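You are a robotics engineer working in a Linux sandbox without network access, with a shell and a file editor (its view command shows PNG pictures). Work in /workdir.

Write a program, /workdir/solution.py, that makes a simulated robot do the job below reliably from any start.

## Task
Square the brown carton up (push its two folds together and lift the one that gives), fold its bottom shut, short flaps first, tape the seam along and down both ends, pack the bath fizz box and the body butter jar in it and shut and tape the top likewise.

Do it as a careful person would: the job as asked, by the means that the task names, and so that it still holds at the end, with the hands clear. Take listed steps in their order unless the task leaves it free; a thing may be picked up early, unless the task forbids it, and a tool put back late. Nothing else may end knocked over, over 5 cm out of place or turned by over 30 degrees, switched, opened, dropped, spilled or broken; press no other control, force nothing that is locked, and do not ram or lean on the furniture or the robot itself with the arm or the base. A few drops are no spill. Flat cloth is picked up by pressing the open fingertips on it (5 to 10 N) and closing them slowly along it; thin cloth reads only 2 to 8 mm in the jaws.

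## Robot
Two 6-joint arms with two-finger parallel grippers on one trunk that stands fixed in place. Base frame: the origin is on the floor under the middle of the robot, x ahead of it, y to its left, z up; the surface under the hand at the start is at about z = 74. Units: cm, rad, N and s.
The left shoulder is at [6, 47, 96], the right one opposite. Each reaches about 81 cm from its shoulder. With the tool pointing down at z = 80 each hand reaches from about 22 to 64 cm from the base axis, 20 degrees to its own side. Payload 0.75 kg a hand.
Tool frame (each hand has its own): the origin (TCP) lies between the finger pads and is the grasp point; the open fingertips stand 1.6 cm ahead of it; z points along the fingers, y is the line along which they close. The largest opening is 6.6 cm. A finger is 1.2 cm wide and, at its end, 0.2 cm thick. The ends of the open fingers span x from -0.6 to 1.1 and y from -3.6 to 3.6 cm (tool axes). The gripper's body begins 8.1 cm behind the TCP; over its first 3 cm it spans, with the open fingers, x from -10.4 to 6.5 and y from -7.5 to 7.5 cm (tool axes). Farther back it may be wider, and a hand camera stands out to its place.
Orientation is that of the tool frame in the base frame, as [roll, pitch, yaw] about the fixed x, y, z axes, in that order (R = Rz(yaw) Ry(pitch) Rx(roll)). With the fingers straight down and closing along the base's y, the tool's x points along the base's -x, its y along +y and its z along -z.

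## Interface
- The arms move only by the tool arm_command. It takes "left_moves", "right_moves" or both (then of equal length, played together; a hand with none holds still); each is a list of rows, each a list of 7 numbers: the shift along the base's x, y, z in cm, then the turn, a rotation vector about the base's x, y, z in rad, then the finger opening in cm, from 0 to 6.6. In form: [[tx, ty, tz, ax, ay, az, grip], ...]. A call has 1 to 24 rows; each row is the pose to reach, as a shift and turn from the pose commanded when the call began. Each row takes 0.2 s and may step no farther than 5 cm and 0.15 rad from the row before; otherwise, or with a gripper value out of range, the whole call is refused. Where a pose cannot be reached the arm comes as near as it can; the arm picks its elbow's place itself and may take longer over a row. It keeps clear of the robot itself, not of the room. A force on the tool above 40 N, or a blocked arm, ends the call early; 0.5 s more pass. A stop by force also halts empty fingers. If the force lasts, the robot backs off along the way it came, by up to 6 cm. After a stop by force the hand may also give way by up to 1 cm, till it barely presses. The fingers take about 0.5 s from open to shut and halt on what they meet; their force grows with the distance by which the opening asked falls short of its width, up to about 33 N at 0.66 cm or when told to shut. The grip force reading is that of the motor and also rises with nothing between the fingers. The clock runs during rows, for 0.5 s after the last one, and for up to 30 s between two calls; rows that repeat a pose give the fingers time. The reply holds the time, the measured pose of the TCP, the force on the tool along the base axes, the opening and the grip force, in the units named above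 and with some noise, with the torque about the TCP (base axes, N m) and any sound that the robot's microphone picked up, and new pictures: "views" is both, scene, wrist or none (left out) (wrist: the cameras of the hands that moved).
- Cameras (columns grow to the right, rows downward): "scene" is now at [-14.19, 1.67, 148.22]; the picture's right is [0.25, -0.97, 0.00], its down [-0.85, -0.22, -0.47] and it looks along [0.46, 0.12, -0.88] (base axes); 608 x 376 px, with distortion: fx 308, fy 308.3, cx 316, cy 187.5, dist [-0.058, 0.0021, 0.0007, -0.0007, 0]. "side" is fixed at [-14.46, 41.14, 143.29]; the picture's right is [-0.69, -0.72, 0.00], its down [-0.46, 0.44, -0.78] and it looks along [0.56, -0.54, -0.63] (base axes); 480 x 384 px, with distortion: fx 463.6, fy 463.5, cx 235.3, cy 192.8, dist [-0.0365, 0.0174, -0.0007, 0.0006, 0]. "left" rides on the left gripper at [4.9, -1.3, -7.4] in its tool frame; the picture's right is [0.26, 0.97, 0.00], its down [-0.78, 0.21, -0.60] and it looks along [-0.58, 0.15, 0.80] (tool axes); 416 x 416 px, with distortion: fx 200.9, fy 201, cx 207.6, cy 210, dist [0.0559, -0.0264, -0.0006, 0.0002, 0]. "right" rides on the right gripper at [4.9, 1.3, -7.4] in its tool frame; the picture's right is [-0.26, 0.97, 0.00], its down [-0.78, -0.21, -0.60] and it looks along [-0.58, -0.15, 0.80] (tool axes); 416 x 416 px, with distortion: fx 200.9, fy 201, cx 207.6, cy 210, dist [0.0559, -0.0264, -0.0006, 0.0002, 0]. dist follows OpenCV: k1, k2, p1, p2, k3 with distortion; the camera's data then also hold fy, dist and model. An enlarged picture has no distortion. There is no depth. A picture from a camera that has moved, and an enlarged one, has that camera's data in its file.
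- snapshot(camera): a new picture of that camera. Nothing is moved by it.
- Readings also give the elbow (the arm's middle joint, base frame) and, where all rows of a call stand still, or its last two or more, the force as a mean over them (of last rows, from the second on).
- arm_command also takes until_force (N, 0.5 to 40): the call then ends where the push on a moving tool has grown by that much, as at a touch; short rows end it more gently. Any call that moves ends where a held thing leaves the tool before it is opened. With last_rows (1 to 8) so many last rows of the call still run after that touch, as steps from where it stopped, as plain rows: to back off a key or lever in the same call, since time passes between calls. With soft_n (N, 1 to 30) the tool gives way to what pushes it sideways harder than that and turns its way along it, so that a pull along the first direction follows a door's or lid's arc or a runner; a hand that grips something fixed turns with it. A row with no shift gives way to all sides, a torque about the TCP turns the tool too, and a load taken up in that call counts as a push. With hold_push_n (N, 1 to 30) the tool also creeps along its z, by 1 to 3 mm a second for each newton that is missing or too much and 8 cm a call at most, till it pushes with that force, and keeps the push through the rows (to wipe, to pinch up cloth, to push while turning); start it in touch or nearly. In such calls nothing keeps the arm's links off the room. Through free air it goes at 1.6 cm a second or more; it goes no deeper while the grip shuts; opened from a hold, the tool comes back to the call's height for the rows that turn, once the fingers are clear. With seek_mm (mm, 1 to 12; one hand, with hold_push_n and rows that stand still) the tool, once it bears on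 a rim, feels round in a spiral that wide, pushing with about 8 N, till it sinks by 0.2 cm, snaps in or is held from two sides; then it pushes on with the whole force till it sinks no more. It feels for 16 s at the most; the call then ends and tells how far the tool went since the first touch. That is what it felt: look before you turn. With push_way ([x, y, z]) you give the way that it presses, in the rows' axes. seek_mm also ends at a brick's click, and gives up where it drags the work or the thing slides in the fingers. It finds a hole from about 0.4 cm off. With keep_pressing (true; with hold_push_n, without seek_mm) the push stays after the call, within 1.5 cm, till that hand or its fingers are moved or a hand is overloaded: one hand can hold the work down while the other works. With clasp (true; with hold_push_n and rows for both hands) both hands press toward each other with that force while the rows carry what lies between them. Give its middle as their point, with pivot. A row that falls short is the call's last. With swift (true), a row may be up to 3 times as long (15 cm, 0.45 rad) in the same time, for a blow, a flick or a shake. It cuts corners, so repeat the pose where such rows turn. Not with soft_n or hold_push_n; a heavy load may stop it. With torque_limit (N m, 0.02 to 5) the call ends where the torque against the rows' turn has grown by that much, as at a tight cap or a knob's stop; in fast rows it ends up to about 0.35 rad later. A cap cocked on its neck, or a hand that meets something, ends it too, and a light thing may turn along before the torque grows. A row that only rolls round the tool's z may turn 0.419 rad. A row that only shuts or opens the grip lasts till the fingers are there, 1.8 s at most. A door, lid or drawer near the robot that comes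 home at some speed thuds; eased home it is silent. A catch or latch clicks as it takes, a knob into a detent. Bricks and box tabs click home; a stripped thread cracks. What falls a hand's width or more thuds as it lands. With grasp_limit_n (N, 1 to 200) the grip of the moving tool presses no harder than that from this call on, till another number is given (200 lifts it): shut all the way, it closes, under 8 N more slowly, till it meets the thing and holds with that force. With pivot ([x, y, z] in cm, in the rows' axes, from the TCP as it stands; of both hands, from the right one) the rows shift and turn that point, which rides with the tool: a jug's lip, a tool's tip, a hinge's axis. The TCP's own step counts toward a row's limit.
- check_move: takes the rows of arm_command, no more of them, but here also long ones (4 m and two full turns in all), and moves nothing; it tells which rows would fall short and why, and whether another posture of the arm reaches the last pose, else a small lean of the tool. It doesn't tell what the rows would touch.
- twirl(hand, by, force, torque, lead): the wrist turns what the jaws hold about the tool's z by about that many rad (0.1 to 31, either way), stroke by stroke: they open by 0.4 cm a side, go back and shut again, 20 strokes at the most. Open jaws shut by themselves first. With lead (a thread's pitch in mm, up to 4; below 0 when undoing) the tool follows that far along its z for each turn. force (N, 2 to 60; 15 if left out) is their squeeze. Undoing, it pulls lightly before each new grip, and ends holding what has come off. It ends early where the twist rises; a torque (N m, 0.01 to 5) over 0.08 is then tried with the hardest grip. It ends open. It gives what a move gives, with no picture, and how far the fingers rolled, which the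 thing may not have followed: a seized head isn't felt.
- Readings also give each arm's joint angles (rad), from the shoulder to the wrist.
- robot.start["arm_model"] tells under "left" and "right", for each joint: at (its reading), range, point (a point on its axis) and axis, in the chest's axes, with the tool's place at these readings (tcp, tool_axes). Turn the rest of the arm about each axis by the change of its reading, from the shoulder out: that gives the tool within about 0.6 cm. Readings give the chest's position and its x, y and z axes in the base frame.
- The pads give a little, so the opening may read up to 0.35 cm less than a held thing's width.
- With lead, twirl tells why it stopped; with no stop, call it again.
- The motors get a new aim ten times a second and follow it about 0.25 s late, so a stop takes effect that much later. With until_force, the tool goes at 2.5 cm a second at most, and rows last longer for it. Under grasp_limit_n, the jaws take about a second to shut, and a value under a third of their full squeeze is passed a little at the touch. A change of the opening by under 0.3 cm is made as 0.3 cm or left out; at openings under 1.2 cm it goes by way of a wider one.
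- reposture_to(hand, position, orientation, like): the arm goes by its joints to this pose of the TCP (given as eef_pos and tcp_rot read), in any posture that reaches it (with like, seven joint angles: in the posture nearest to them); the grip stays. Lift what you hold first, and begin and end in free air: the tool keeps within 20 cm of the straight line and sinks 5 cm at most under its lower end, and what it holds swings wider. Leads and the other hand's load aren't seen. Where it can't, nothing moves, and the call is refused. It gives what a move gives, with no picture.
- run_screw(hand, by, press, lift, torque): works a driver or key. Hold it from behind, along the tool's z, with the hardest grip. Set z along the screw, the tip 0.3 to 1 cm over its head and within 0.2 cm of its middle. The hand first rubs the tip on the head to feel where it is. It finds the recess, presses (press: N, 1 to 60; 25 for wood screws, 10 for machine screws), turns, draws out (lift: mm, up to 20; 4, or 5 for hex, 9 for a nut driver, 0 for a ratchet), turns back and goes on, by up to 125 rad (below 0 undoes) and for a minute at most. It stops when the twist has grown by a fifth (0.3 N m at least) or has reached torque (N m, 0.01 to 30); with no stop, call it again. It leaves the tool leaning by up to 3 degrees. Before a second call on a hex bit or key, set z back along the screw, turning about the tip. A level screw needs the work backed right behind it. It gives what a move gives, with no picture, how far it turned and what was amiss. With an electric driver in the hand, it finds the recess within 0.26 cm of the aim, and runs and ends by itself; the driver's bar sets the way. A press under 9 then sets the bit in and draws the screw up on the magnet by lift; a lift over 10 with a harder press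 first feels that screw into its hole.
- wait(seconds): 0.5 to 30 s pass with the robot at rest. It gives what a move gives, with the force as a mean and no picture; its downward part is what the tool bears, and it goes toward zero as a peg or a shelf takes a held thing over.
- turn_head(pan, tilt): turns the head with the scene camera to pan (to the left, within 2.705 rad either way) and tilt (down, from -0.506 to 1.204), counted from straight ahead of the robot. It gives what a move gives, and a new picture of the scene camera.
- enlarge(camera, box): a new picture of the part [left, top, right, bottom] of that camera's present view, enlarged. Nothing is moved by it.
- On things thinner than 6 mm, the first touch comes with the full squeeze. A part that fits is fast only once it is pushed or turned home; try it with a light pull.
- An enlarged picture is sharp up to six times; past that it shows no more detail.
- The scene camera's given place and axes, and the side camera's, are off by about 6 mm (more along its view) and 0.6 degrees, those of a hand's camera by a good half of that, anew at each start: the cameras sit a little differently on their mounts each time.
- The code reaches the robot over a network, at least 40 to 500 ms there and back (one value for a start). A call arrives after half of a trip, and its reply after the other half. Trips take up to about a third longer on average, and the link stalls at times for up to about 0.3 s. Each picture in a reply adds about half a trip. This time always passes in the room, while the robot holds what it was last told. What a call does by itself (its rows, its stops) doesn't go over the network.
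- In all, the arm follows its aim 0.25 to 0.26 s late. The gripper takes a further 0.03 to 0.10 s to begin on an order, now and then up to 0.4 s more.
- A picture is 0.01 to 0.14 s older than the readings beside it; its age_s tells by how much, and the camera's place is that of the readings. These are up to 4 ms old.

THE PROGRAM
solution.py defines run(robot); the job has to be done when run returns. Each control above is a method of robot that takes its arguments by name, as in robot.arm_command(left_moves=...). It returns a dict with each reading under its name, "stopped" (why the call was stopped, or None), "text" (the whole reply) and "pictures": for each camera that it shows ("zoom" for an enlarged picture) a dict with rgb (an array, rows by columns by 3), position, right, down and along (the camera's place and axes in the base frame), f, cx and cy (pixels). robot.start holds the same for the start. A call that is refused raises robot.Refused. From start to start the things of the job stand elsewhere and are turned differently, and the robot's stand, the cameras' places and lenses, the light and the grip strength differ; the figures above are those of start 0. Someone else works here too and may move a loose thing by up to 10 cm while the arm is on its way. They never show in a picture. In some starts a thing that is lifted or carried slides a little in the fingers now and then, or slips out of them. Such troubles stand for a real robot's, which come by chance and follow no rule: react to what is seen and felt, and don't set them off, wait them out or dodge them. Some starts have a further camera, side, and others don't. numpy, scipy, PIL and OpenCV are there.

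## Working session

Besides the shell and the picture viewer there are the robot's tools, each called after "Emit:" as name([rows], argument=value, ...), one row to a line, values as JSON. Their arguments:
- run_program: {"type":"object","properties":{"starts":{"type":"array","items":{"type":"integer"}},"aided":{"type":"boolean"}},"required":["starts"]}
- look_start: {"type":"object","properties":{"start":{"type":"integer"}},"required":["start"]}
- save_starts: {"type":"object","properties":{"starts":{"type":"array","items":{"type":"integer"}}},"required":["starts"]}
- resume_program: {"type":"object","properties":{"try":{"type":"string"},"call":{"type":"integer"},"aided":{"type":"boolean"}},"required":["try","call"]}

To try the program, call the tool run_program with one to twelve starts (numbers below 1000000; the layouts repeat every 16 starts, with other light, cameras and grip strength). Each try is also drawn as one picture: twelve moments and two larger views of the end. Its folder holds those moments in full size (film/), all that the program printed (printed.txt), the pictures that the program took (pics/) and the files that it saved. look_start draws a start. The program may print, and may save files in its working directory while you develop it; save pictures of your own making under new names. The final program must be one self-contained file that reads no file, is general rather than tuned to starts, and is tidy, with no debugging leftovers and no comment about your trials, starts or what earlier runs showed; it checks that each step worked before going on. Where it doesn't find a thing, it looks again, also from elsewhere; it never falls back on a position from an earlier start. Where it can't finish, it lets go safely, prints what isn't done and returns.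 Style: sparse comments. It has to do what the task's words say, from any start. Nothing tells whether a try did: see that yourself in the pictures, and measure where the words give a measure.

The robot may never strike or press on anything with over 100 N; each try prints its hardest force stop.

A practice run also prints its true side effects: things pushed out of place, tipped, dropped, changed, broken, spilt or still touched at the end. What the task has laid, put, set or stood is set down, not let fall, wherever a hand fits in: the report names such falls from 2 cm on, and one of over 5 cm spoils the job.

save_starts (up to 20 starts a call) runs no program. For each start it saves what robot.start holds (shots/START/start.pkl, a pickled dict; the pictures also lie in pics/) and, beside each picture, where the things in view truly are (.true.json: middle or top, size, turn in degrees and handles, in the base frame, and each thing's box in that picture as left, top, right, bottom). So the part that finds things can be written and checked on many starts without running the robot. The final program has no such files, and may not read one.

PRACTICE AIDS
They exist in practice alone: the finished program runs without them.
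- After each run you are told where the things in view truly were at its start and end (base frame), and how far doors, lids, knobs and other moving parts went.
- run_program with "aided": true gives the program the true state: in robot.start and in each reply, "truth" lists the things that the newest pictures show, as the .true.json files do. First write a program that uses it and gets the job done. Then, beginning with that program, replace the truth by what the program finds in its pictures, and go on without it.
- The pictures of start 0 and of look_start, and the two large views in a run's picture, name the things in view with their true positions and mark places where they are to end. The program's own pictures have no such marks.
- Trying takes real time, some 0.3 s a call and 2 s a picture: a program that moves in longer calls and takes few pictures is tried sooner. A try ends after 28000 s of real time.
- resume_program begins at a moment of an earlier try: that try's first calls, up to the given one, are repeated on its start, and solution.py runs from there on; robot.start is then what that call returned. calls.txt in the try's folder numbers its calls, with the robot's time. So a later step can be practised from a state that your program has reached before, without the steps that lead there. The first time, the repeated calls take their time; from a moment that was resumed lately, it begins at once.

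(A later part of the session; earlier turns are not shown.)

```bash
cd /workdir && cat dev/core.py && cat dev/things.py
```

```text
from contextlib import suppress
from dataclasses import dataclass, replace

import cv2
import numpy as np
from scipy.optimize import least_squares
from scipy.spatial.transform import Rotation as Rot

HANDS = ('left', 'right')
X, Y, Z = np.eye(3)
TIP = 1.6
STIFFNESS = np.array([130, 300, 400, 45, 80, 30]) * 100


class Trouble(Exception):
    """A step that cannot be carried out."""


class Stopped(Trouble):
    """A move that ended on force."""


class Dropped(Trouble):
    """A held thing has left the fingers."""


def vec(*v):
    return np.array(v, float)


def unit(v):
    v = np.asarray(v, float)
    return v / np.linalg.norm(v)


def expm(w):
    return cv2.Rodrigues(np.asarray(w, float))[0]


def logm(R):
    return Rot.from_matrix(R).as_rotvec()


def turn(axis, deg):
    return expm(unit(axis) * np.radians(deg))


def heading(deg):
    return turn(Z, deg) @ X


def frame(z, x=None, y=None):
    z = unit(z)
    if x is None:
        x = np.cross(y, z)
    x = unit(x - z * (x @ z))
    return np.column_stack([x, np.cross(z, x), z])


DOWN = frame(-Z, y=Y)


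def about_y(a):
    return expm(Y * a)


def about_z(a):
    return expm(Z * a)


class Arm:
    """Kinematics of one arm, and the lag that friction gives its joints."""

    def __init__(self, start, side):
        model = start['arm_model'][side]
        self.used = [i for i, a in enumerate(model['axis']) if np.any(a)]
        points = np.array(model['point'])[self.used] + start['chest position']
        self.limits = np.array(model['range'])[self.used]
        self.shoulder = points[1]
        self.upper = np.linalg.norm(points[2] - points[1])
        self.fore = np.linalg.norm(points[4] - points[2])
        self.hand = np.linalg.norm(vec(*model['tcp']) + start['chest position'] - points[4])
        upper, ahead = points[2] - points[1], np.cross(model['axis'][self.used[1]], Z)
        self.crook = np.arctan2(upper @ ahead, upper[2]) - model['at'][self.used[1]]
        self.sense = np.sign(model['axis'][0][2])
        self.grip = start[side + '_opening']
        self.trim = np.zeros((2, 6))
        self.load = None

    def links(self, q):
        """Elbow, wrist, and the tool's position and orientation."""
        s = self.sense
        base = about_z(s * q[0])
        fore = base @ about_y(q[1] + q[2])
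        R = fore @ about_z(s * q[3]) @ about_y(q[4]) @ about_z(s * q[5])
        elbow = self.shoulder + self.upper * (base @ about_y(q[1] + self.crook))[:, 2]
        wrist = elbow + self.fore * fore[:, 2]
        return elbow, wrist, wrist + self.hand * R[:, 2], R

    def fk(self, q):
        return self.links(q)[2:]

    def ik(self, p, R, bend=1, roll=0.0):
        """Joints with the wrist bent the given way, or None. The last one may stop a little short."""
        w = p - self.hand * R[:, 2] - self.shoulder
        d, a, b = np.linalg.norm(w), self.upper, self.fore
        if not 10 < d < a + b - 0.5:
            return None
        aim, drop = np.arctan2(w[1], w[0]), np.arccos(w[2] / d)
        q2 = drop - np.arccos((a * a + d * d - b * b) / (2 * a * d)) - self.crook
        pitch = drop + np.arccos((b * b + d * d - a * a) / (2 * b * d))
        M = (about_z(aim) @ about_y(pitch)).T @ R
        s = self.sense
        q = vec(s * aim, q2, pitch - q2, s * np.arctan2(bend * M[1, 2], bend * M[0, 2]),
                bend * np.arccos(np.clip(M[2, 2], -1, 1)), s * np.arctan2(bend * M[2, 1], -bend * M[2, 0]))
        limit = self.limits[5, 1] - 0.05
        q[5] = np.clip(min((k for k in q[5] + 2 * np.pi * np.arange(-1, 2) if abs(k) < limit + 0.35),
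                           key=lambda k: abs(k - roll)), -limit, limit)
        return q if self.slack(q) > 0.04 else None

    def within(self, p, R, grip):
        """Draws a pose that is a little too far away back toward the shoulder."""
        back = unit(self.shoulder + self.hand * R[:, 2] - p)
        for d in np.arange(0, 4, 0.25):
            if self.nearest(p + (d - 0.25) * back, R, self.q) is not None:
                return p + d * back, R, grip
        return p, R, grip

    def slack(self, q):
        return min((q - self.limits[:, 0]).min(), (self.limits[:, 1] - q).min())

    def nearest(self, p, R, q):
        found = [s for s in (self.ik(p, R, 1, q[5]), self.ik(p, R, -1, q[5])) if s is not None]
        return min(found, key=lambda s: np.abs(s - q).max(), default=None)

    def sag(self, q):
        """How far the joints give under what the hand carries."""
        if not self.load:
            return 0
        weight, point = self.load
        heights = np.array([p[2] + R[2] @ point for p, R in map(self.fk, q + np.eye(7, 6) / 1e4)])
        return 1e4 * (heights[:6] - heights[6]) * weight / STIFFNESS

    def lag_band(self, q):
        reach = np.hypot(*(self.links(q)[1] - self.shoulder)[:2])
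        return vec((-4, 1, -3, -6, -5, -6), (3, 8 + 0.8 * reach, 17, 3, 6, 4)) / 1e3 + self.trim


class Rig:
    """Cartesian moves of both arms, with their friction made up for."""

    def __init__(self, robot):
        self.robot = robot
        self.read = robot.start
        self.heard = ''
        self.cams = dict(robot.start.get('pictures') or {})
        self.arm = {h: Arm(robot.start, h) for h in HANDS}
        for h in HANDS:
            self.sync(h)

    def pos(self, h):
        return vec(*self.read[h + '_eef_pos'])

    def rot(self, h):
        return Rot.from_euler('xyz', self.read[h + '_tcp_rot']).as_matrix()

    def tip(self, h):
        return self.pos(h) + TIP * self.rot(h)[:, 2]

    def joints(self, h):
        return np.array(self.read[h + '_joint angles'])[self.arm[h].used]

    def force(self, h):
        return vec(*self.read[h + '_force'])

    def opening(self, h):
        return self.read[h + '_opening']

    def lag(self, h):
        return self.pos(h) - self.arm[h].p

    def take(self, reply):
        if 'left_eef_pos' in reply:
            self.read = reply
        self.cams.update(reply.get('pictures') or {})
        self.heard += str(reply.get('heard') or '')
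        return reply

    def sync(self, h):
        """After a stop the arm holds where it is."""
        a = self.arm[h]
        a.q = self.joints(h)
        a.off = np.mean(a.lag_band(a.q), axis=0)
        a.p, a.R = a.fk(a.q)
        a.sent = a.fk(a.q - a.off + a.sag(a.q))

    def repose(self, h, q=None):
        """Goes to these joints by the robot's own means; the commanded pose is then known."""
        a = self.arm[h]
        q = self.joints(h) if q is None else q
        p, R = a.fk(q)
        like = np.zeros(7)
        like[a.used] = q
        self.take(self.robot.reposture_to(hand=h, position=p.tolist(), like=like.tolist(),
                                          orientation=Rot.from_matrix(R).as_euler('xyz').tolist()))
        self.sync(h)
        a.sent, a.off = (p, R), a.q - q

    def stretch(self, start, aim, speed, spin, free):
        """Joints, row by row: along a straight line, or (`free`) by the joints."""
        ends = {h: self.arm[h].fk(q) for h, q in start.items()}
        swing = {h: logm(aim[h][1] @ ends[h][1].T) for h in start}

        def joints(h, k, near):
            a, (p, R) = self.arm[h], ends[h]
            if free:
                q = a.ik(*aim[h][:2], np.sign(start[h][4]), start[h][5])
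                q = None if q is None else start[h] + (q - start[h]) * k
            else:
                q = a.nearest(p + (aim[h][0] - p) * k, expm(swing[h] * k) @ R, near)
            if q is None:
                raise Trouble(f'the {h} hand cannot reach {np.round(aim[h][0])}')
            return q

        n = max(max(np.linalg.norm(aim[h][0] - ends[h][0]) / speed,
                    np.linalg.norm(swing[h]) / spin) for h in start)
        n = max(1, int(np.ceil(n / 0.2 - 1e-3)))
        rows, done, todo = [start], 0.0, [k / n for k in range(n, 0, -1)]
        while todo:
            row = {h: joints(h, todo[-1], rows[-1][h]) for h in start}
            if max(np.abs(row[h] - rows[-1][h]).max() for h in start) < 0.22:
                rows.append(row)
                done = todo.pop()
            elif todo[-1] - done > 0.002:
                todo.append((done + todo[-1]) / 2)
            else:
                raise Trouble('a wrist would have to flip over')
        return rows[1:]

    def plan(self, paths, speed, spin, free):
        """Rows of (aim, joints, lag, pose to send, grip) for each hand."""
        rows = {h: [] for h in paths}
        last = {h: (self.arm[h].p, self.arm[h].R, self.arm[h].grip) for h in paths}
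        q, off = ({h: getattr(self.arm[h], key) for h in paths} for key in ('q', 'off'))
        for step in zip(*paths.values()):
            last = {h: self.arm[h].within(*(old if new is None else new for new, old in zip(s, last[h])))
                    for h, s in zip(paths, step)}
            for row in self.stretch(dict(q), last, speed, spin, free):
                for h, new in row.items():
                    a = self.arm[h]
                    low, high = a.lag_band(new)
                    off[h] = np.clip(off[h] - 6 * (new - q[h]), np.minimum(low, off[h]), np.maximum(high, off[h]))
                    q[h] = new
                    rows[h].append((a.fk(new), new, off[h], a.fk(new - off[h] + a.sag(new)), last[h][2]))
        return rows

    def move(self, paths, speed=14.0, spin=0.55, free=False, **options):
        """Follows lists of (position, orientation, grip), None for 'as it is'. False if stopped."""
        for h in paths if free else ():
            self.arm[h].trim[:] = 0
        rows = self.plan(paths, min(speed, 20), min(spin, 0.65), free)
        sent = {h: self.arm[h].sent for h in rows}
        ready = []
        for step in zip(*rows.values()):
            step = dict(zip(rows, step))
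            swing = {h: logm(r[3][1] @ sent[h][1].T) for h, r in step.items()}
            n = int(max(max(np.linalg.norm(r[3][0] - sent[h][0]) / 4.9, np.linalg.norm(swing[h]) / 0.148)
                        for h, r in step.items())) + 1
            for k in range(1, n + 1):
                ready.append({h: (*r[:3], (sent[h][0] + (r[3][0] - sent[h][0]) * k / n,
                                           expm(swing[h] * k / n) @ sent[h][1]), *r[4:])
                              for h, r in step.items()})
            sent = {h: r[3] for h, r in step.items()}
        for i in range(0, len(ready), 24):
            part = ready[i:i + 24]
            moves = {h + '_moves': [[*(r[h][3][0] - self.arm[h].sent[0]).tolist(),
                                     *logm(r[h][3][1] @ self.arm[h].sent[1].T).tolist(),
                                     float(np.clip(r[h][4], 0, 6.6))] for r in part] for h in rows}
            reply = self.take(self.robot.arm_command(**moves, **options))
            for h, r in part[-1].items():
                a = self.arm[h]
                (a.p, a.R), a.q, a.off, a.sent, a.grip = r
            short = [h for h in rows if any(k.startswith(h + ' hand out of reach') for k in reply)]
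            if reply['stopped'] or short:
                for h in HANDS if reply['stopped'] else short:
                    self.sync(h)
                return False
        return True

    def swing(self, poses, bend, **options):
        """Goes by the joints to poses with the wrists bent the given way."""
        before, after = {}, {}
        for h, (p, R, grip) in poses.items():
            a = self.arm[h]
            q = a.ik(p, R, bend)
            if q is None:
                raise Trouble(f'the {h} hand cannot reach {np.round(p)}')
            if a.q[4] * bend < 0:
                ways = np.clip((bend * vec(-0.3, 0.3) - a.q[4]) / (q[4] - a.q[4]), 0, 1)
                near, after[h] = (a.q + (q - a.q) * k for k in ways)
                before[h] = [(*a.fk(near), grip)]
        if before:
            self.move(before, free=True, **options)
        for h, q in after.items():
            self.repose(h, q)
        return self.move({h: [pose] for h, pose in poses.items()}, free=True, **options)

    def go(self, h, p=None, R=None, grip=None, **options):
        return self.move({h: [(p, R, grip)]}, **options)

    def shift(self, h, d, **options):
        return self.go(h, self.arm[h].p + d, **options)

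    def settle(self, *hands):
        """In free air: takes up what the hands are still off their aims."""
        for h in hands:
            a = self.arm[h]
            now = self.joints(h)
            band, lag = a.lag_band(now), a.off + now - a.q
            for edge, out in enumerate((-1, 1)):
                beyond = out * (lag - band[edge])
                a.trim[edge] += out * np.where(beyond > 0, beyond, beyond / 2 * (out * (a.off - band[edge]) > -1e-4))
            a.q, a.off = now, lag
        self.move({h: [(None, None, None)] for h in hands})


def project(cam, points):
    d = np.asarray(points, float) - cam['position']
    depth = np.maximum(d @ cam['along'], 1)
    x, y = d @ cam['right'] / depth, d @ cam['down'] / depth
    if 'dist' in cam:
        k1, k2, p1, p2, k3 = cam['dist']
        r2 = np.minimum(x * x + y * y, 2)
        s = 1 + k1 * r2 + k2 * r2 ** 2 + k3 * r2 ** 3
        x, y = (x * s + 2 * p1 * x * y + p2 * (r2 + 2 * x * x),
                y * s + p1 * (r2 + 2 * y * y) + 2 * p2 * x * y)
    return np.stack([cam['cx'] + cam['f'] * x, cam['cy'] + cam.get('fy', cam['f']) * y], -1)


TABLE = 74.0
SIDE = {'left': 1, 'right': -1}
LYING, BOTTOM_UP, ON_END, TOP_UP = 0, 90, 180, 270
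OPEN, SHUT = (0, 0, 0, 0), (90, 90, 90, 90)
ROLLER, GRIP, HELD_AT = vec(23.5, -3.4, 0), vec(5, 0, 0.2), vec(3.7, 0, -0.4)
TIPPED = turn(X, 180) @ turn(Y, 52)


def wrap(deg, period=360):
    return (deg + period / 2) % period - period / 2


def bearing(v):
    return np.degrees(np.arctan2(v[1], v[0]))


@dataclass
class Flat:
    """The flat carton; yaw points from the short panel on top to the long one."""
    mid: np.ndarray
    yaw: float


@dataclass
class Carton:
    """The opened carton. Flaps are the upper left, right, far and near one; 90 is shut."""
    mid: np.ndarray
    yaw: float
    roll: float
    skew: float = 0.0
    flaps: tuple = OPEN

    @property
    def U(self):
        return heading(self.yaw)

    @property
    def V(self):
        return heading(self.yaw + 90)

    def at(self, u, v, h):
        """A point along, across and above the middle of the rim."""
        return self.mid + u * self.U + v * self.V + (h + (15.8 if self.roll == BOTTOM_UP else 8.4)) * Z


@dataclass
class Good:
    """A thing to pack: the middle of its top, the heading of its length, and its height."""
    top: np.ndarray
    yaw: float
    height: float


def swept(angle, r, off):
    """Inward and upward place of a point r along a flap and `off` outside it."""
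    a = np.radians(angle)
    return r * np.sin(a) - off * np.cos(a), r * np.cos(a) + off * np.sin(a)
```

```bash
cd /workdir && cat dev/vision.py
```

```text
PLATE = vec(-24, 17.77, 60.36, 83.3)


def backproject(cam, pixel, z):
    """Where the ray through a pixel meets a level plane."""
    xy = (np.asarray(pixel, float) - (cam['cx'], cam['cy'])) / cam['f']
    xy = xy / (1 + cam.get('dist', [0])[0] * np.sum(xy ** 2, -1, keepdims=True))
    ray = cam['along'] + xy[..., :1] * cam['right'] + xy[..., 1:] * cam['down']
    return cam['position'] + ray * (z - cam['position'][2]) / np.minimum(ray[..., 2:], -0.01)


def remounted(cam, error, head):
    """The camera as it truly sits, given its mount's error in the axes of the head's picture."""
    C = np.column_stack([head['right'], head['down'], head['along']])
    R = expm(C @ error[3:] / 100)
    return {**cam, 'position': cam['position'] + C @ error[:3], **{k: R @ cam[k] for k in ('right', 'down', 'along')}}


def plate_edges(plate):
    """Points on the free edges of the plate that the arms stand on, with the outward direction."""
    rear, front, side, top = plate
    points = [((front, y, top), X) for y in np.linspace(-34, 34, 50)]
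    points += [((rear, s * y, top), -X) for y in np.linspace(10, 55, 25) for s in (1, -1)]
    points += [((x, s * side, top), s * Y) for x in np.linspace(-21, -2, 25) for s in (1, -1)]
    return np.array(points, float).transpose(1, 0, 2)


def edge_marks(cam, seen_from, reach):
    """Where the plate's colour ends, searched across each expected edge."""
    points, out = plate_edges(PLATE)
    pixels = project(seen_from, points)
    along = project(seen_from, points + np.cross(Z, out)) - pixels
    normals = along[:, ::-1] * (-1, 1) / np.linalg.norm(along, axis=1, keepdims=True)
    normals *= np.sign(np.sum(normals * (project(seen_from, points + out) - pixels), 1, keepdims=True))
    steps = np.arange(-reach - 2, reach + 2.1, 0.25)
    grid = (pixels[:, None] + steps[:, None] * normals[:, None]).astype(np.float32)
    strips = cv2.remap(cv2.GaussianBlur(cam['rgb'].astype(np.float32), (0, 0), 0.6), grid, None, cv2.INTER_LINEAR)
    change = np.linalg.norm(strips - strips[:, :8].mean(1, keepdims=True), axis=2)
    slope = np.maximum(change[:, 6:] - change[:, :-6], 0) * (np.maximum.accumulate(change, 1)[:, :-6] < 22)
    peak = slope ** 4
    marks = pixels + normals * (peak @ steps[3:-3] / (peak.sum(1) + 1e-9))[:, None]
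    inside = np.all((grid > 2) & (grid < vec(*cam['rgb'].shape[1::-1]) - 3), axis=(1, 2))
    return marks, normals, inside & (slope.max(1) > 18) & ((points - cam['position']) @ cam['along'] > 20)


def mount_error(pictures):
    error, points = np.zeros(6), plate_edges(PLATE)[0]
    for reach in (12, 4):
        found = [edge_marks(cam, remounted(cam, error, cam), reach) for cam in pictures]

        def misses(e):
            return np.concatenate([np.sum((project(remounted(cam, e, cam), points) - marks) * normals, 1)[good]
                                   for cam, (marks, normals, good) in zip(pictures, found)] + [e / 5])

        error = least_squares(misses, error, loss='soft_l1', f_scale=0.3).x
    return error


def ramp(x, edge, width):
    return np.clip((x - edge) / width, -1, 1)


def log_colours(rgb):
    return np.log(cv2.GaussianBlur(rgb.astype(np.float32), (0, 0), 0.9) + 6)


def table_colour(cam):
    """The colour of the table, which is the least red thing there, as this camera sees it."""
    points = np.array([(x, y, TABLE) for x in range(22, 57) for y in range(-45, 36)])
    u, v = project(cam, points[(points - cam['position']) @ cam['along'] > 15]).astype(int).T
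    inside = (u >= 0) & (v >= 0) & (u < cam['rgb'].shape[1]) & (v < cam['rgb'].shape[0])
    logs = log_colours(cam['rgb'])[v[inside], u[inside]]
    logs = logs[logs[:, 1] > np.median(logs[:, 1]) - 0.4]
    red = logs[:, 0] - logs[:, 1]
    return np.median(logs[red < np.percentile(red, 15) + 0.05], axis=0)


class Picture:
    """Compares models, which are lists of (material, corners of a convex part), with a picture."""

    def __init__(self, cam, table):
        self.cam = cam
        r, g, b = np.moveaxis(log_colours(cam['rgb']) - table, 2, 0)
        red, yellow, light = r - g, g - b, np.maximum(np.maximum(r, b) - 0.15, g)
        warm = np.minimum(ramp(red, 0.16, 0.05), ramp(yellow, 0, 0.05))
        scarlet = np.minimum(ramp(red - 0.6 * np.maximum(yellow, 0), 0.5, 0.1), ramp(yellow, -0.27, 0.05))
        lit = yellow + 0.3 * np.minimum(light, 0)
        gold = np.minimum(np.minimum(warm, -scarlet), np.maximum(ramp(lit - red / 4, 0.35, 0.08), ramp(lit - red, 0.02, 0.05)))
        pale = np.minimum(np.minimum(ramp(red - yellow, 0.13, 0.05), -ramp(yellow, 0.01, 0.04)), -scarlet)
        robot = (light < -0.4) & (pale > -0.5) & (red < 0.3) | (light < -1.7)

        def rating(shows, hides):
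            """1 where a pixel shows the material, 0 where it shows what may hide it, else down to -1."""
            return np.where(robot | hides, 0, shows).astype(np.float32)

        self.light, self.hue = light, np.dstack([red, yellow])
        self.rating = {'card': rating(warm, scarlet > 0),
                       'red': rating(scarlet, False),
                       'tape': rating(np.maximum(gold, np.minimum(warm, -0.15)), scarlet > 0),
                       'jar': rating(np.maximum(gold, np.minimum(np.maximum(warm, pale), -0.3)), False),
                       'box': rating(pale, gold > 0)}

    def cover(self, model, grown=1.0):
        """The ratings of the pixels that the model covers; later parts hide earlier ones."""
        pixels = project(self.cam, np.concatenate([corners for _, corners in model]))
        pixels += (grown - 1) * (pixels - pixels.mean(0))
        size = self.cam['rgb'].shape[1::-1]
        low, high = (np.clip(edge, 0, size).astype(int) for edge in (pixels.min(0), pixels.max(0) + 2))
        if np.any(high <= low):
            return np.zeros(0)
        canvas, materials = np.zeros((high - low)[::-1], np.uint8), list(self.rating)
        pixels = np.clip((pixels - low) * 16, -1e5, 1e5).astype(np.int32)
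        for material, corners in model:
            part, pixels = pixels[:len(corners)], pixels[len(corners):]
            cv2.fillConvexPoly(canvas, cv2.convexHull(part), materials.index(material) + 1 if material else 0, shift=4)
        return np.concatenate([self.rating[m][low[1]:high[1], low[0]:high[0]][canvas == materials.index(m) + 1]
                               for m in {m for m, _ in model if m}])

    def fit(self, model, start, spread, trust=15, rounds=24):
        """Evolves the model's parameters to the best match, drawn to `start` by `trust`."""
        scale = np.diag(spread)[:, np.nonzero(spread)[0]]
        rng, at, shape = np.random.default_rng(0), np.zeros(scale.shape[1]), np.eye(scale.shape[1])

        def score(x):
            return self.cover(model(*(start + scale @ x))).sum() - trust * x @ x

        for _ in range(rounds):
            steps = rng.standard_normal((12 + 3 * len(at), len(at))) @ shape.T
            steps = np.r_[steps, -steps]
            best = steps[np.argsort([-score(at + step) for step in steps])[:len(steps) // 5]]
            at += best.mean(0)
            shape = np.linalg.cholesky(0.4 * shape @ shape.T + 0.6 * best.T @ best / len(best))
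        return start + scale @ at

    def match(self, model):
        """The shares of the model's outline that the picture bears out and denies, and of its fringe that looks alike."""
        inner, outer = self.cover(model), self.cover(model, 1.25)
        shown = np.sum(inner > 0.5)
        return vec(shown, np.sum(inner < -0.7), (np.sum(outer > 0.5) - shown) / 0.56) / max(len(inner), 1)

    def sample(self, values, points):
        pixels = project(self.cam, points).astype(np.float32)
        return cv2.remap(values, pixels, None, cv2.INTER_LINEAR, borderMode=cv2.BORDER_REPLICATE)

    def blobs(self, material, z, width, rightmost=-70):
        """Middles of the patches of a material on the table that are at least so many cm wide, largest first."""
        points = backproject(self.cam, np.dstack(np.indices(self.light.shape)[::-1]), z)
        green = (np.abs(self.hue).max(2) < 0.05) & np.all(np.abs(points[..., :2] - (37, -12)) < (21, 58), 2)
        green = cv2.erode(green.astype(np.uint8), np.ones((5, 5)))
        if not green.any():
            return []
        table = cv2.fillConvexPoly(green, cv2.convexHull(cv2.findNonZero(green)), 1)
        kernel = np.ones((int(width * self.cam['f'] / 100),) * 2)
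        mask = cv2.morphologyEx(table * (self.rating[material] > 0) * (points[..., 1] > rightmost), cv2.MORPH_CLOSE, kernel)
        n, labels = cv2.connectedComponents(cv2.morphologyEx(mask, cv2.MORPH_OPEN, kernel))
        return [patch.mean(0) for patch in sorted((points[labels == k] for k in range(1, n)), key=len, reverse=True)]


def block(xs, ys, zs):
    return np.array([(x, y, z) for x in xs for y in ys for z in zs], float)


def drum(x, y, radius, zs):
    return np.array([(x, y, z) + radius * heading(a) for a in range(0, 360, 15) for z in zs])


def placed(model, p, R):
    return [(material, p + corners @ R.T) for material, corners in model]


GOODS = {'box': (block((-6.25, 6.25), (-2.4, 2.4), (-5, 0)), 5.0), 'jar': (drum(0, 0, 2.8, (-5.4, 0)), 5.4)}
GUN = [(None, np.r_[drum(12.9, 2.6, 5.6, (-2.7,)), block((4, 24), (-3, 2), (-2.7,))]),
       ('red', block((-5.9, 6.8), (-1, 1.2), (-1.55, 1.55))),
       ('tape', np.r_[block((17.7,), (5.1,), (-2.4, 2.4)), block((22.4,), (-4,), (-2.4, 2.4))]),
       ('tape', drum(23.5, -3.4, 1.2, (-2.4, 2.4))),
       ('tape', drum(12.9, 2.6, 5.4, (-2.4, 2.4))),
       ('red', drum(12.9, 2.6, 3.6, (2.4,)))]


def gun_model(p, R, eye):
    return placed(GUN if (eye - p) @ R[:, 2] > 0 else GUN[1:-1] + GUN[:1], p, R)


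def good_model(name):
    return lambda x, y, yaw, top: placed([(name, GOODS[name][0])], vec(x, y, top), turn(Z, yaw))


def flat_model(x, y, yaw, rise):
    low = block((-18.1, 3), (-11.7, 11.7), (0.2,))
    high = block((-3, 18.1), (-11.7, 11.7), (0.8 + max(rise, 0),))
    return placed([('card', np.r_[low, high, high - (0, 0, 0.6)])], vec(x, y, TABLE), turn(Z, yaw))


def carton_model(c):
    if c.roll in (LYING, ON_END):
        long, short, tube = turn(c.U, c.skew) @ Z, c.V, c.U
        mid = c.mid + (10.68 * long[2] + 0.2) * Z
    else:
        long, short, tube = c.U, heading(c.yaw + 90 + c.skew), Z
        mid = c.at(0, 0, -3.9)
    model = []
    for out, along, angle, (far, half, hinge) in zip((short, -short, long, -long), (long, long, short, short), c.flaps,
                                                     2 * [(7.85, 10.7, 4.3)] + 2 * [(10.85, 7.7, 3.9)]):
        wall, ends = mid + far * out, np.array([[-half], [half]]) * along
        inside, up = swept(angle, 7.6, 0)
        foot, crease = wall - (4.5 if c.roll == TOP_UP else hinge + 7.6) * tube, wall + hinge * tube
        tip = crease - (inside + 0.15) * out + up * tube
        model += [('card', np.r_[foot + ends, crease + ends]), ('card', np.r_[crease + 0.97 * ends, tip + 0.97 * ends])]
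    if c.roll == TOP_UP:
        model.append(('card', c.mid + block((-10.7, 10.7), (-7.7, 7.7), (0.6,)) @ np.array([long, short, tube])))
    return model


def carton_family(guess, loose=OPEN):
    """Cartons like the guess: how to make one from its parameters, their start and their spread."""
    def carton(x, y, yaw, skew, *flaps):
        return Carton(vec(x, y, TABLE), yaw, guess.roll, skew, flaps)

    soft = guess.roll != TOP_UP and guess.flaps[2] < 45
    return carton, vec(*guess.mid[:2], guess.yaw, guess.skew * soft, *guess.flaps), vec(1.5, 1.5, 6, 6 * soft, *loose)


class Eyes:
    """Finds the things of the job with the head's camera. What is not found comes back as None."""

    def __init__(self, rig):
        self.rig = rig
        self.error = self.table = self.head = self.last = None

    def shot(self, reply, name):
        return self.rig.take(reply)['pictures'][name]

    def turn_head(self, pan=0.0, tilt=0.85):
        self.head = self.shot(self.rig.robot.turn_head(pan=pan, tilt=tilt), 'scene')
        return self.head

    def calibrate(self):
        self.error = mount_error([self.turn_head(pan, 1.2) for pan in (0.7, -0.7, 0.0)] + [self.turn_head()])
        self.table = {'scene': table_colour(self.head),
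                      'left': table_colour(self.shot(self.rig.robot.snapshot(camera='left'), 'left'))}

    def picture(self, cam):
        return Picture(remounted(cam, self.error, self.head), self.table['scene'])

    def zoom(self, point, half):
        size = vec(*self.head['rgb'].shape[1::-1])
        half = min(half * self.head['f'] / ((point - self.head['position']) @ self.head['along']), size[1] / 2)
        mid = np.clip(project(self.head, point), half, size - half)
        box = np.r_[mid - half, mid + half].astype(int).tolist()
        return self.picture(self.shot(self.rig.robot.enlarge(camera='scene', box=box), 'zoom'))

    def find(self, model, guess, spread, yaws, limits, patch):
        """Fits a model, whose parameters begin with x, y and yaw: at the guess, anywhere, and with the head turned."""
        def best(picture, starts, scale, *options):
            fits = [picture.fit(model, start, np.multiply(spread, scale), *options) for start in starts]
            return sorted(fits, key=lambda found: -picture.cover(model(*found)).sum())

        def turned(start):
            return [vec(*start[:2], start[2] + yaw, *guess[3:]) for yaw in yaws]

        def refine(start):
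            corners = np.concatenate([part for _, part in model(*start)])
            self.last = picture = self.zoom((corners.min(0) + corners.max(0)) / 2, 9 + np.ptp(corners, axis=0).max() / 2.5)
            found = picture.fit(model, start, spread)
            if np.linalg.norm(found[:2] - start[:2]) > 2.5 or abs(found[2] - start[2]) > 10 or not fits(found):
                found = best(picture, turned(found), 1.5, 4)[0]
            return found if fits(found) else None

        def fits(found):
            shown, denied, fringe = self.last.match(model(*found))
            return shown > limits[0] and denied < limits[1] and fringe < 0.35 and 20 < found[0] < 63

        found = None if np.isnan(guess[0]) else refine(guess)
        for pan in (0.0, 0.35, -0.35):
            if found is None:
                whole = self.picture(self.turn_head(pan))
                for blob in whole.blobs(*patch)[:4]:
                    if found is None:
                        rough = np.r_[2, 2, 2, np.zeros(len(guess) - 3)]
                        found = refine(best(whole, turned(vec(*blob[:2], guess[2])), rough, 2, 9)[0])
                if pan:
                    self.turn_head()
        return found

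    def flat(self, guess=None):
        start = vec(*guess.mid[:2], guess.yaw, 0) if guess else vec(np.nan, np.nan, 0, 0)
        found = self.find(flat_model, start, (2, 2, 8, 0.1), (0, 45, 90, 135), (0.5, 0.06), ('card', TABLE, 4))
        if found is None:
            return None
        x, y, yaw, rise = found
        slots = [self.last.sample(self.last.light, vec(x, y, TABLE + 0.8 + max(rise, 0)) + (
            block(side * np.linspace(2, 4, 21), (-10, -8, -6, 6, 8, 10), (0,)) @ turn(Z, yaw).T).reshape(21, 6, 3))
                 for side in (-1, 1)]
        depths = [np.mean(np.median(s, 0) - s.min(0)) for s in slots]
        return Flat(vec(x, y, TABLE), wrap(yaw + 180 * (depths[1] > depths[0])))

    def carton(self, guess, loose=OPEN):
        """`loose` tells by how many degrees each flap may be off the guess."""
        carton, start, spread = carton_family(guess, loose)
        found = self.find(lambda *x: carton_model(carton(*x)), start, spread, (-60, -30, 0, 30, 60), (0.25, 0.13),
                          ('card', TABLE + 10, 4))
        return None if found is None else carton(*found)

    def stance(self, *guesses):
        """The carton, whichever of these ways it stands."""
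        picture = self.zoom(guesses[0].mid + 9 * Z, 26)
        fits = [carton(*picture.fit(lambda *x: carton_model(carton(*x)), start, 2.5 * spread, 4))
                for carton, start, spread in map(carton_family, guesses)]
        fits.sort(key=lambda c: -picture.cover(carton_model(c)).sum())
        return self.carton(fits[0]) or self.carton(fits[1])

    def gun(self, guess=None):
        """The gun on the table, as the place of its handle and its axes."""
        def pose(x, y, yaw):
            return vec(x, y, TABLE + 2.9), turn(Z, yaw)

        start = vec(*guess[0][:2], bearing(guess[1][:, 0])) if guess else vec(np.nan, np.nan, 0)
        found = self.find(lambda *x: placed(GUN, *pose(*x)), start, (1.5, 1.5, 8), range(0, 360, 45), (0.35, 0.12),
                          ('red', TABLE + 3.5, 1.5))
        return None if found is None else pose(*found)

    def gun_stays(self, gun):
        return self.zoom(gun[0] + gun[1] @ vec(9, 1.5, 0), 19).match(placed(GUN, *gun))[1] < 0.2

    def held_gun(self, p, R):
        """The gun in a hand at this pose, in the hand's axes."""
        def pose(*x):
            G = TIPPED @ expm(np.radians(x[3:]))
            return TIPPED @ x[:3] - G @ HELD_AT, G

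        def model(*x):
            origin, G = pose(*x)
            return gun_model(p + R @ origin, R @ G, self.head['position'])

        picture = self.zoom(p + R @ TIPPED @ vec(5, 1.5, 0), 19)
        for wider in (1, 3):
            found = picture.fit(model, np.zeros(6), (wider, 0.3, 0.4 * wider, 2.5, 4 * wider, 2), 70)
            shown, denied, _ = picture.match(model(*found))
            if shown > 0.3 and denied < 0.12:
                return pose(*found)

    def good(self, name, guess=None):
        height = GOODS[name][1]
        start = vec(*guess.top[:2], guess.yaw, guess.top[2]) if guess else vec(np.nan, np.nan, 0, TABLE + 0.9 + height)
        found = self.find(good_model(name), start, (0.8, 0.8, 8 * (name == 'box'), 0),
                          (0, 45, 90, 135) if name == 'box' else (0,), (0.25, 0.2), (name, TABLE + 4, 1.4, -25))
        return None if found is None else Good(vec(*found[:2], found[3]), found[2], height)

    def close_up(self, name, guess):
        """A thing under the left hand, placed as that hand reads places."""
        cam = self.shot(self.rig.robot.snapshot(camera='left'), 'left')
        picture, model = Picture(cam, self.table['left']), good_model(name)
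        found = picture.fit(model, vec(*guess.top[:2], guess.yaw, guess.top[2]), (1, 1, 3 * (name == 'box'), 0.4), 100)
        shown, denied, _ = picture.match(model(*found))
        if shown > 0.35 and denied < 0.25 and np.linalg.norm(found[:2] - guess.top[:2]) < 2.5:
            return Good(vec(*found[:2], found[3]), found[2], guess.height)

    def packed(self, name, c):
        """The thing where it shows inside the open carton."""
        picture, height = self.zoom(c.at(0, 0, 0), 21), GOODS[name][1]
        points = np.array([[c.at(u, v, -2.6) for u in np.arange(-3, 10, 0.5)] for v in np.arange(-6.5, 7, 0.5)])
        shown = (picture.sample(picture.rating[name], points) > 0) & (picture.sample(picture.light, points) > -0.3)
        if shown.sum() < 8:
            return None
        walls = [(None, corners) for _, corners in carton_model(c)[2:4] + carton_model(c)[6:8]]
        start = points[shown].mean(0) - 3 * c.U * (name == 'box')
        x, y, yaw, top = picture.fit(lambda *x: good_model(name)(*x) + walls,
                                     vec(*start[:2], c.yaw, TABLE + 0.7 + height), (1.5, 1, 4, 0), 5)
        return Good(vec(x, y, top), yaw, height)

    def taped(self, c):
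        """Whether a strip shows on both sides of the seam and down the near end."""
        picture = self.zoom(c.at(0, 0, -3), 21)
        places = [(u, 0.8) for u in range(-9, 10, 2)] + [(-10.9, -1), (-10.9, -2)]
        hues = picture.sample(picture.hue, [[c.at(u, v, h) for v in (-0.6, 0.6, -6, -5, 5, 6)] for u, h in places])
        contrast = np.linalg.norm(hues[:, :2] - np.median(hues[:, 2:], 1, keepdims=True), axis=2)
        return np.sum(contrast < 0.045) < 3 and contrast[-2:].min() > 0.1
```

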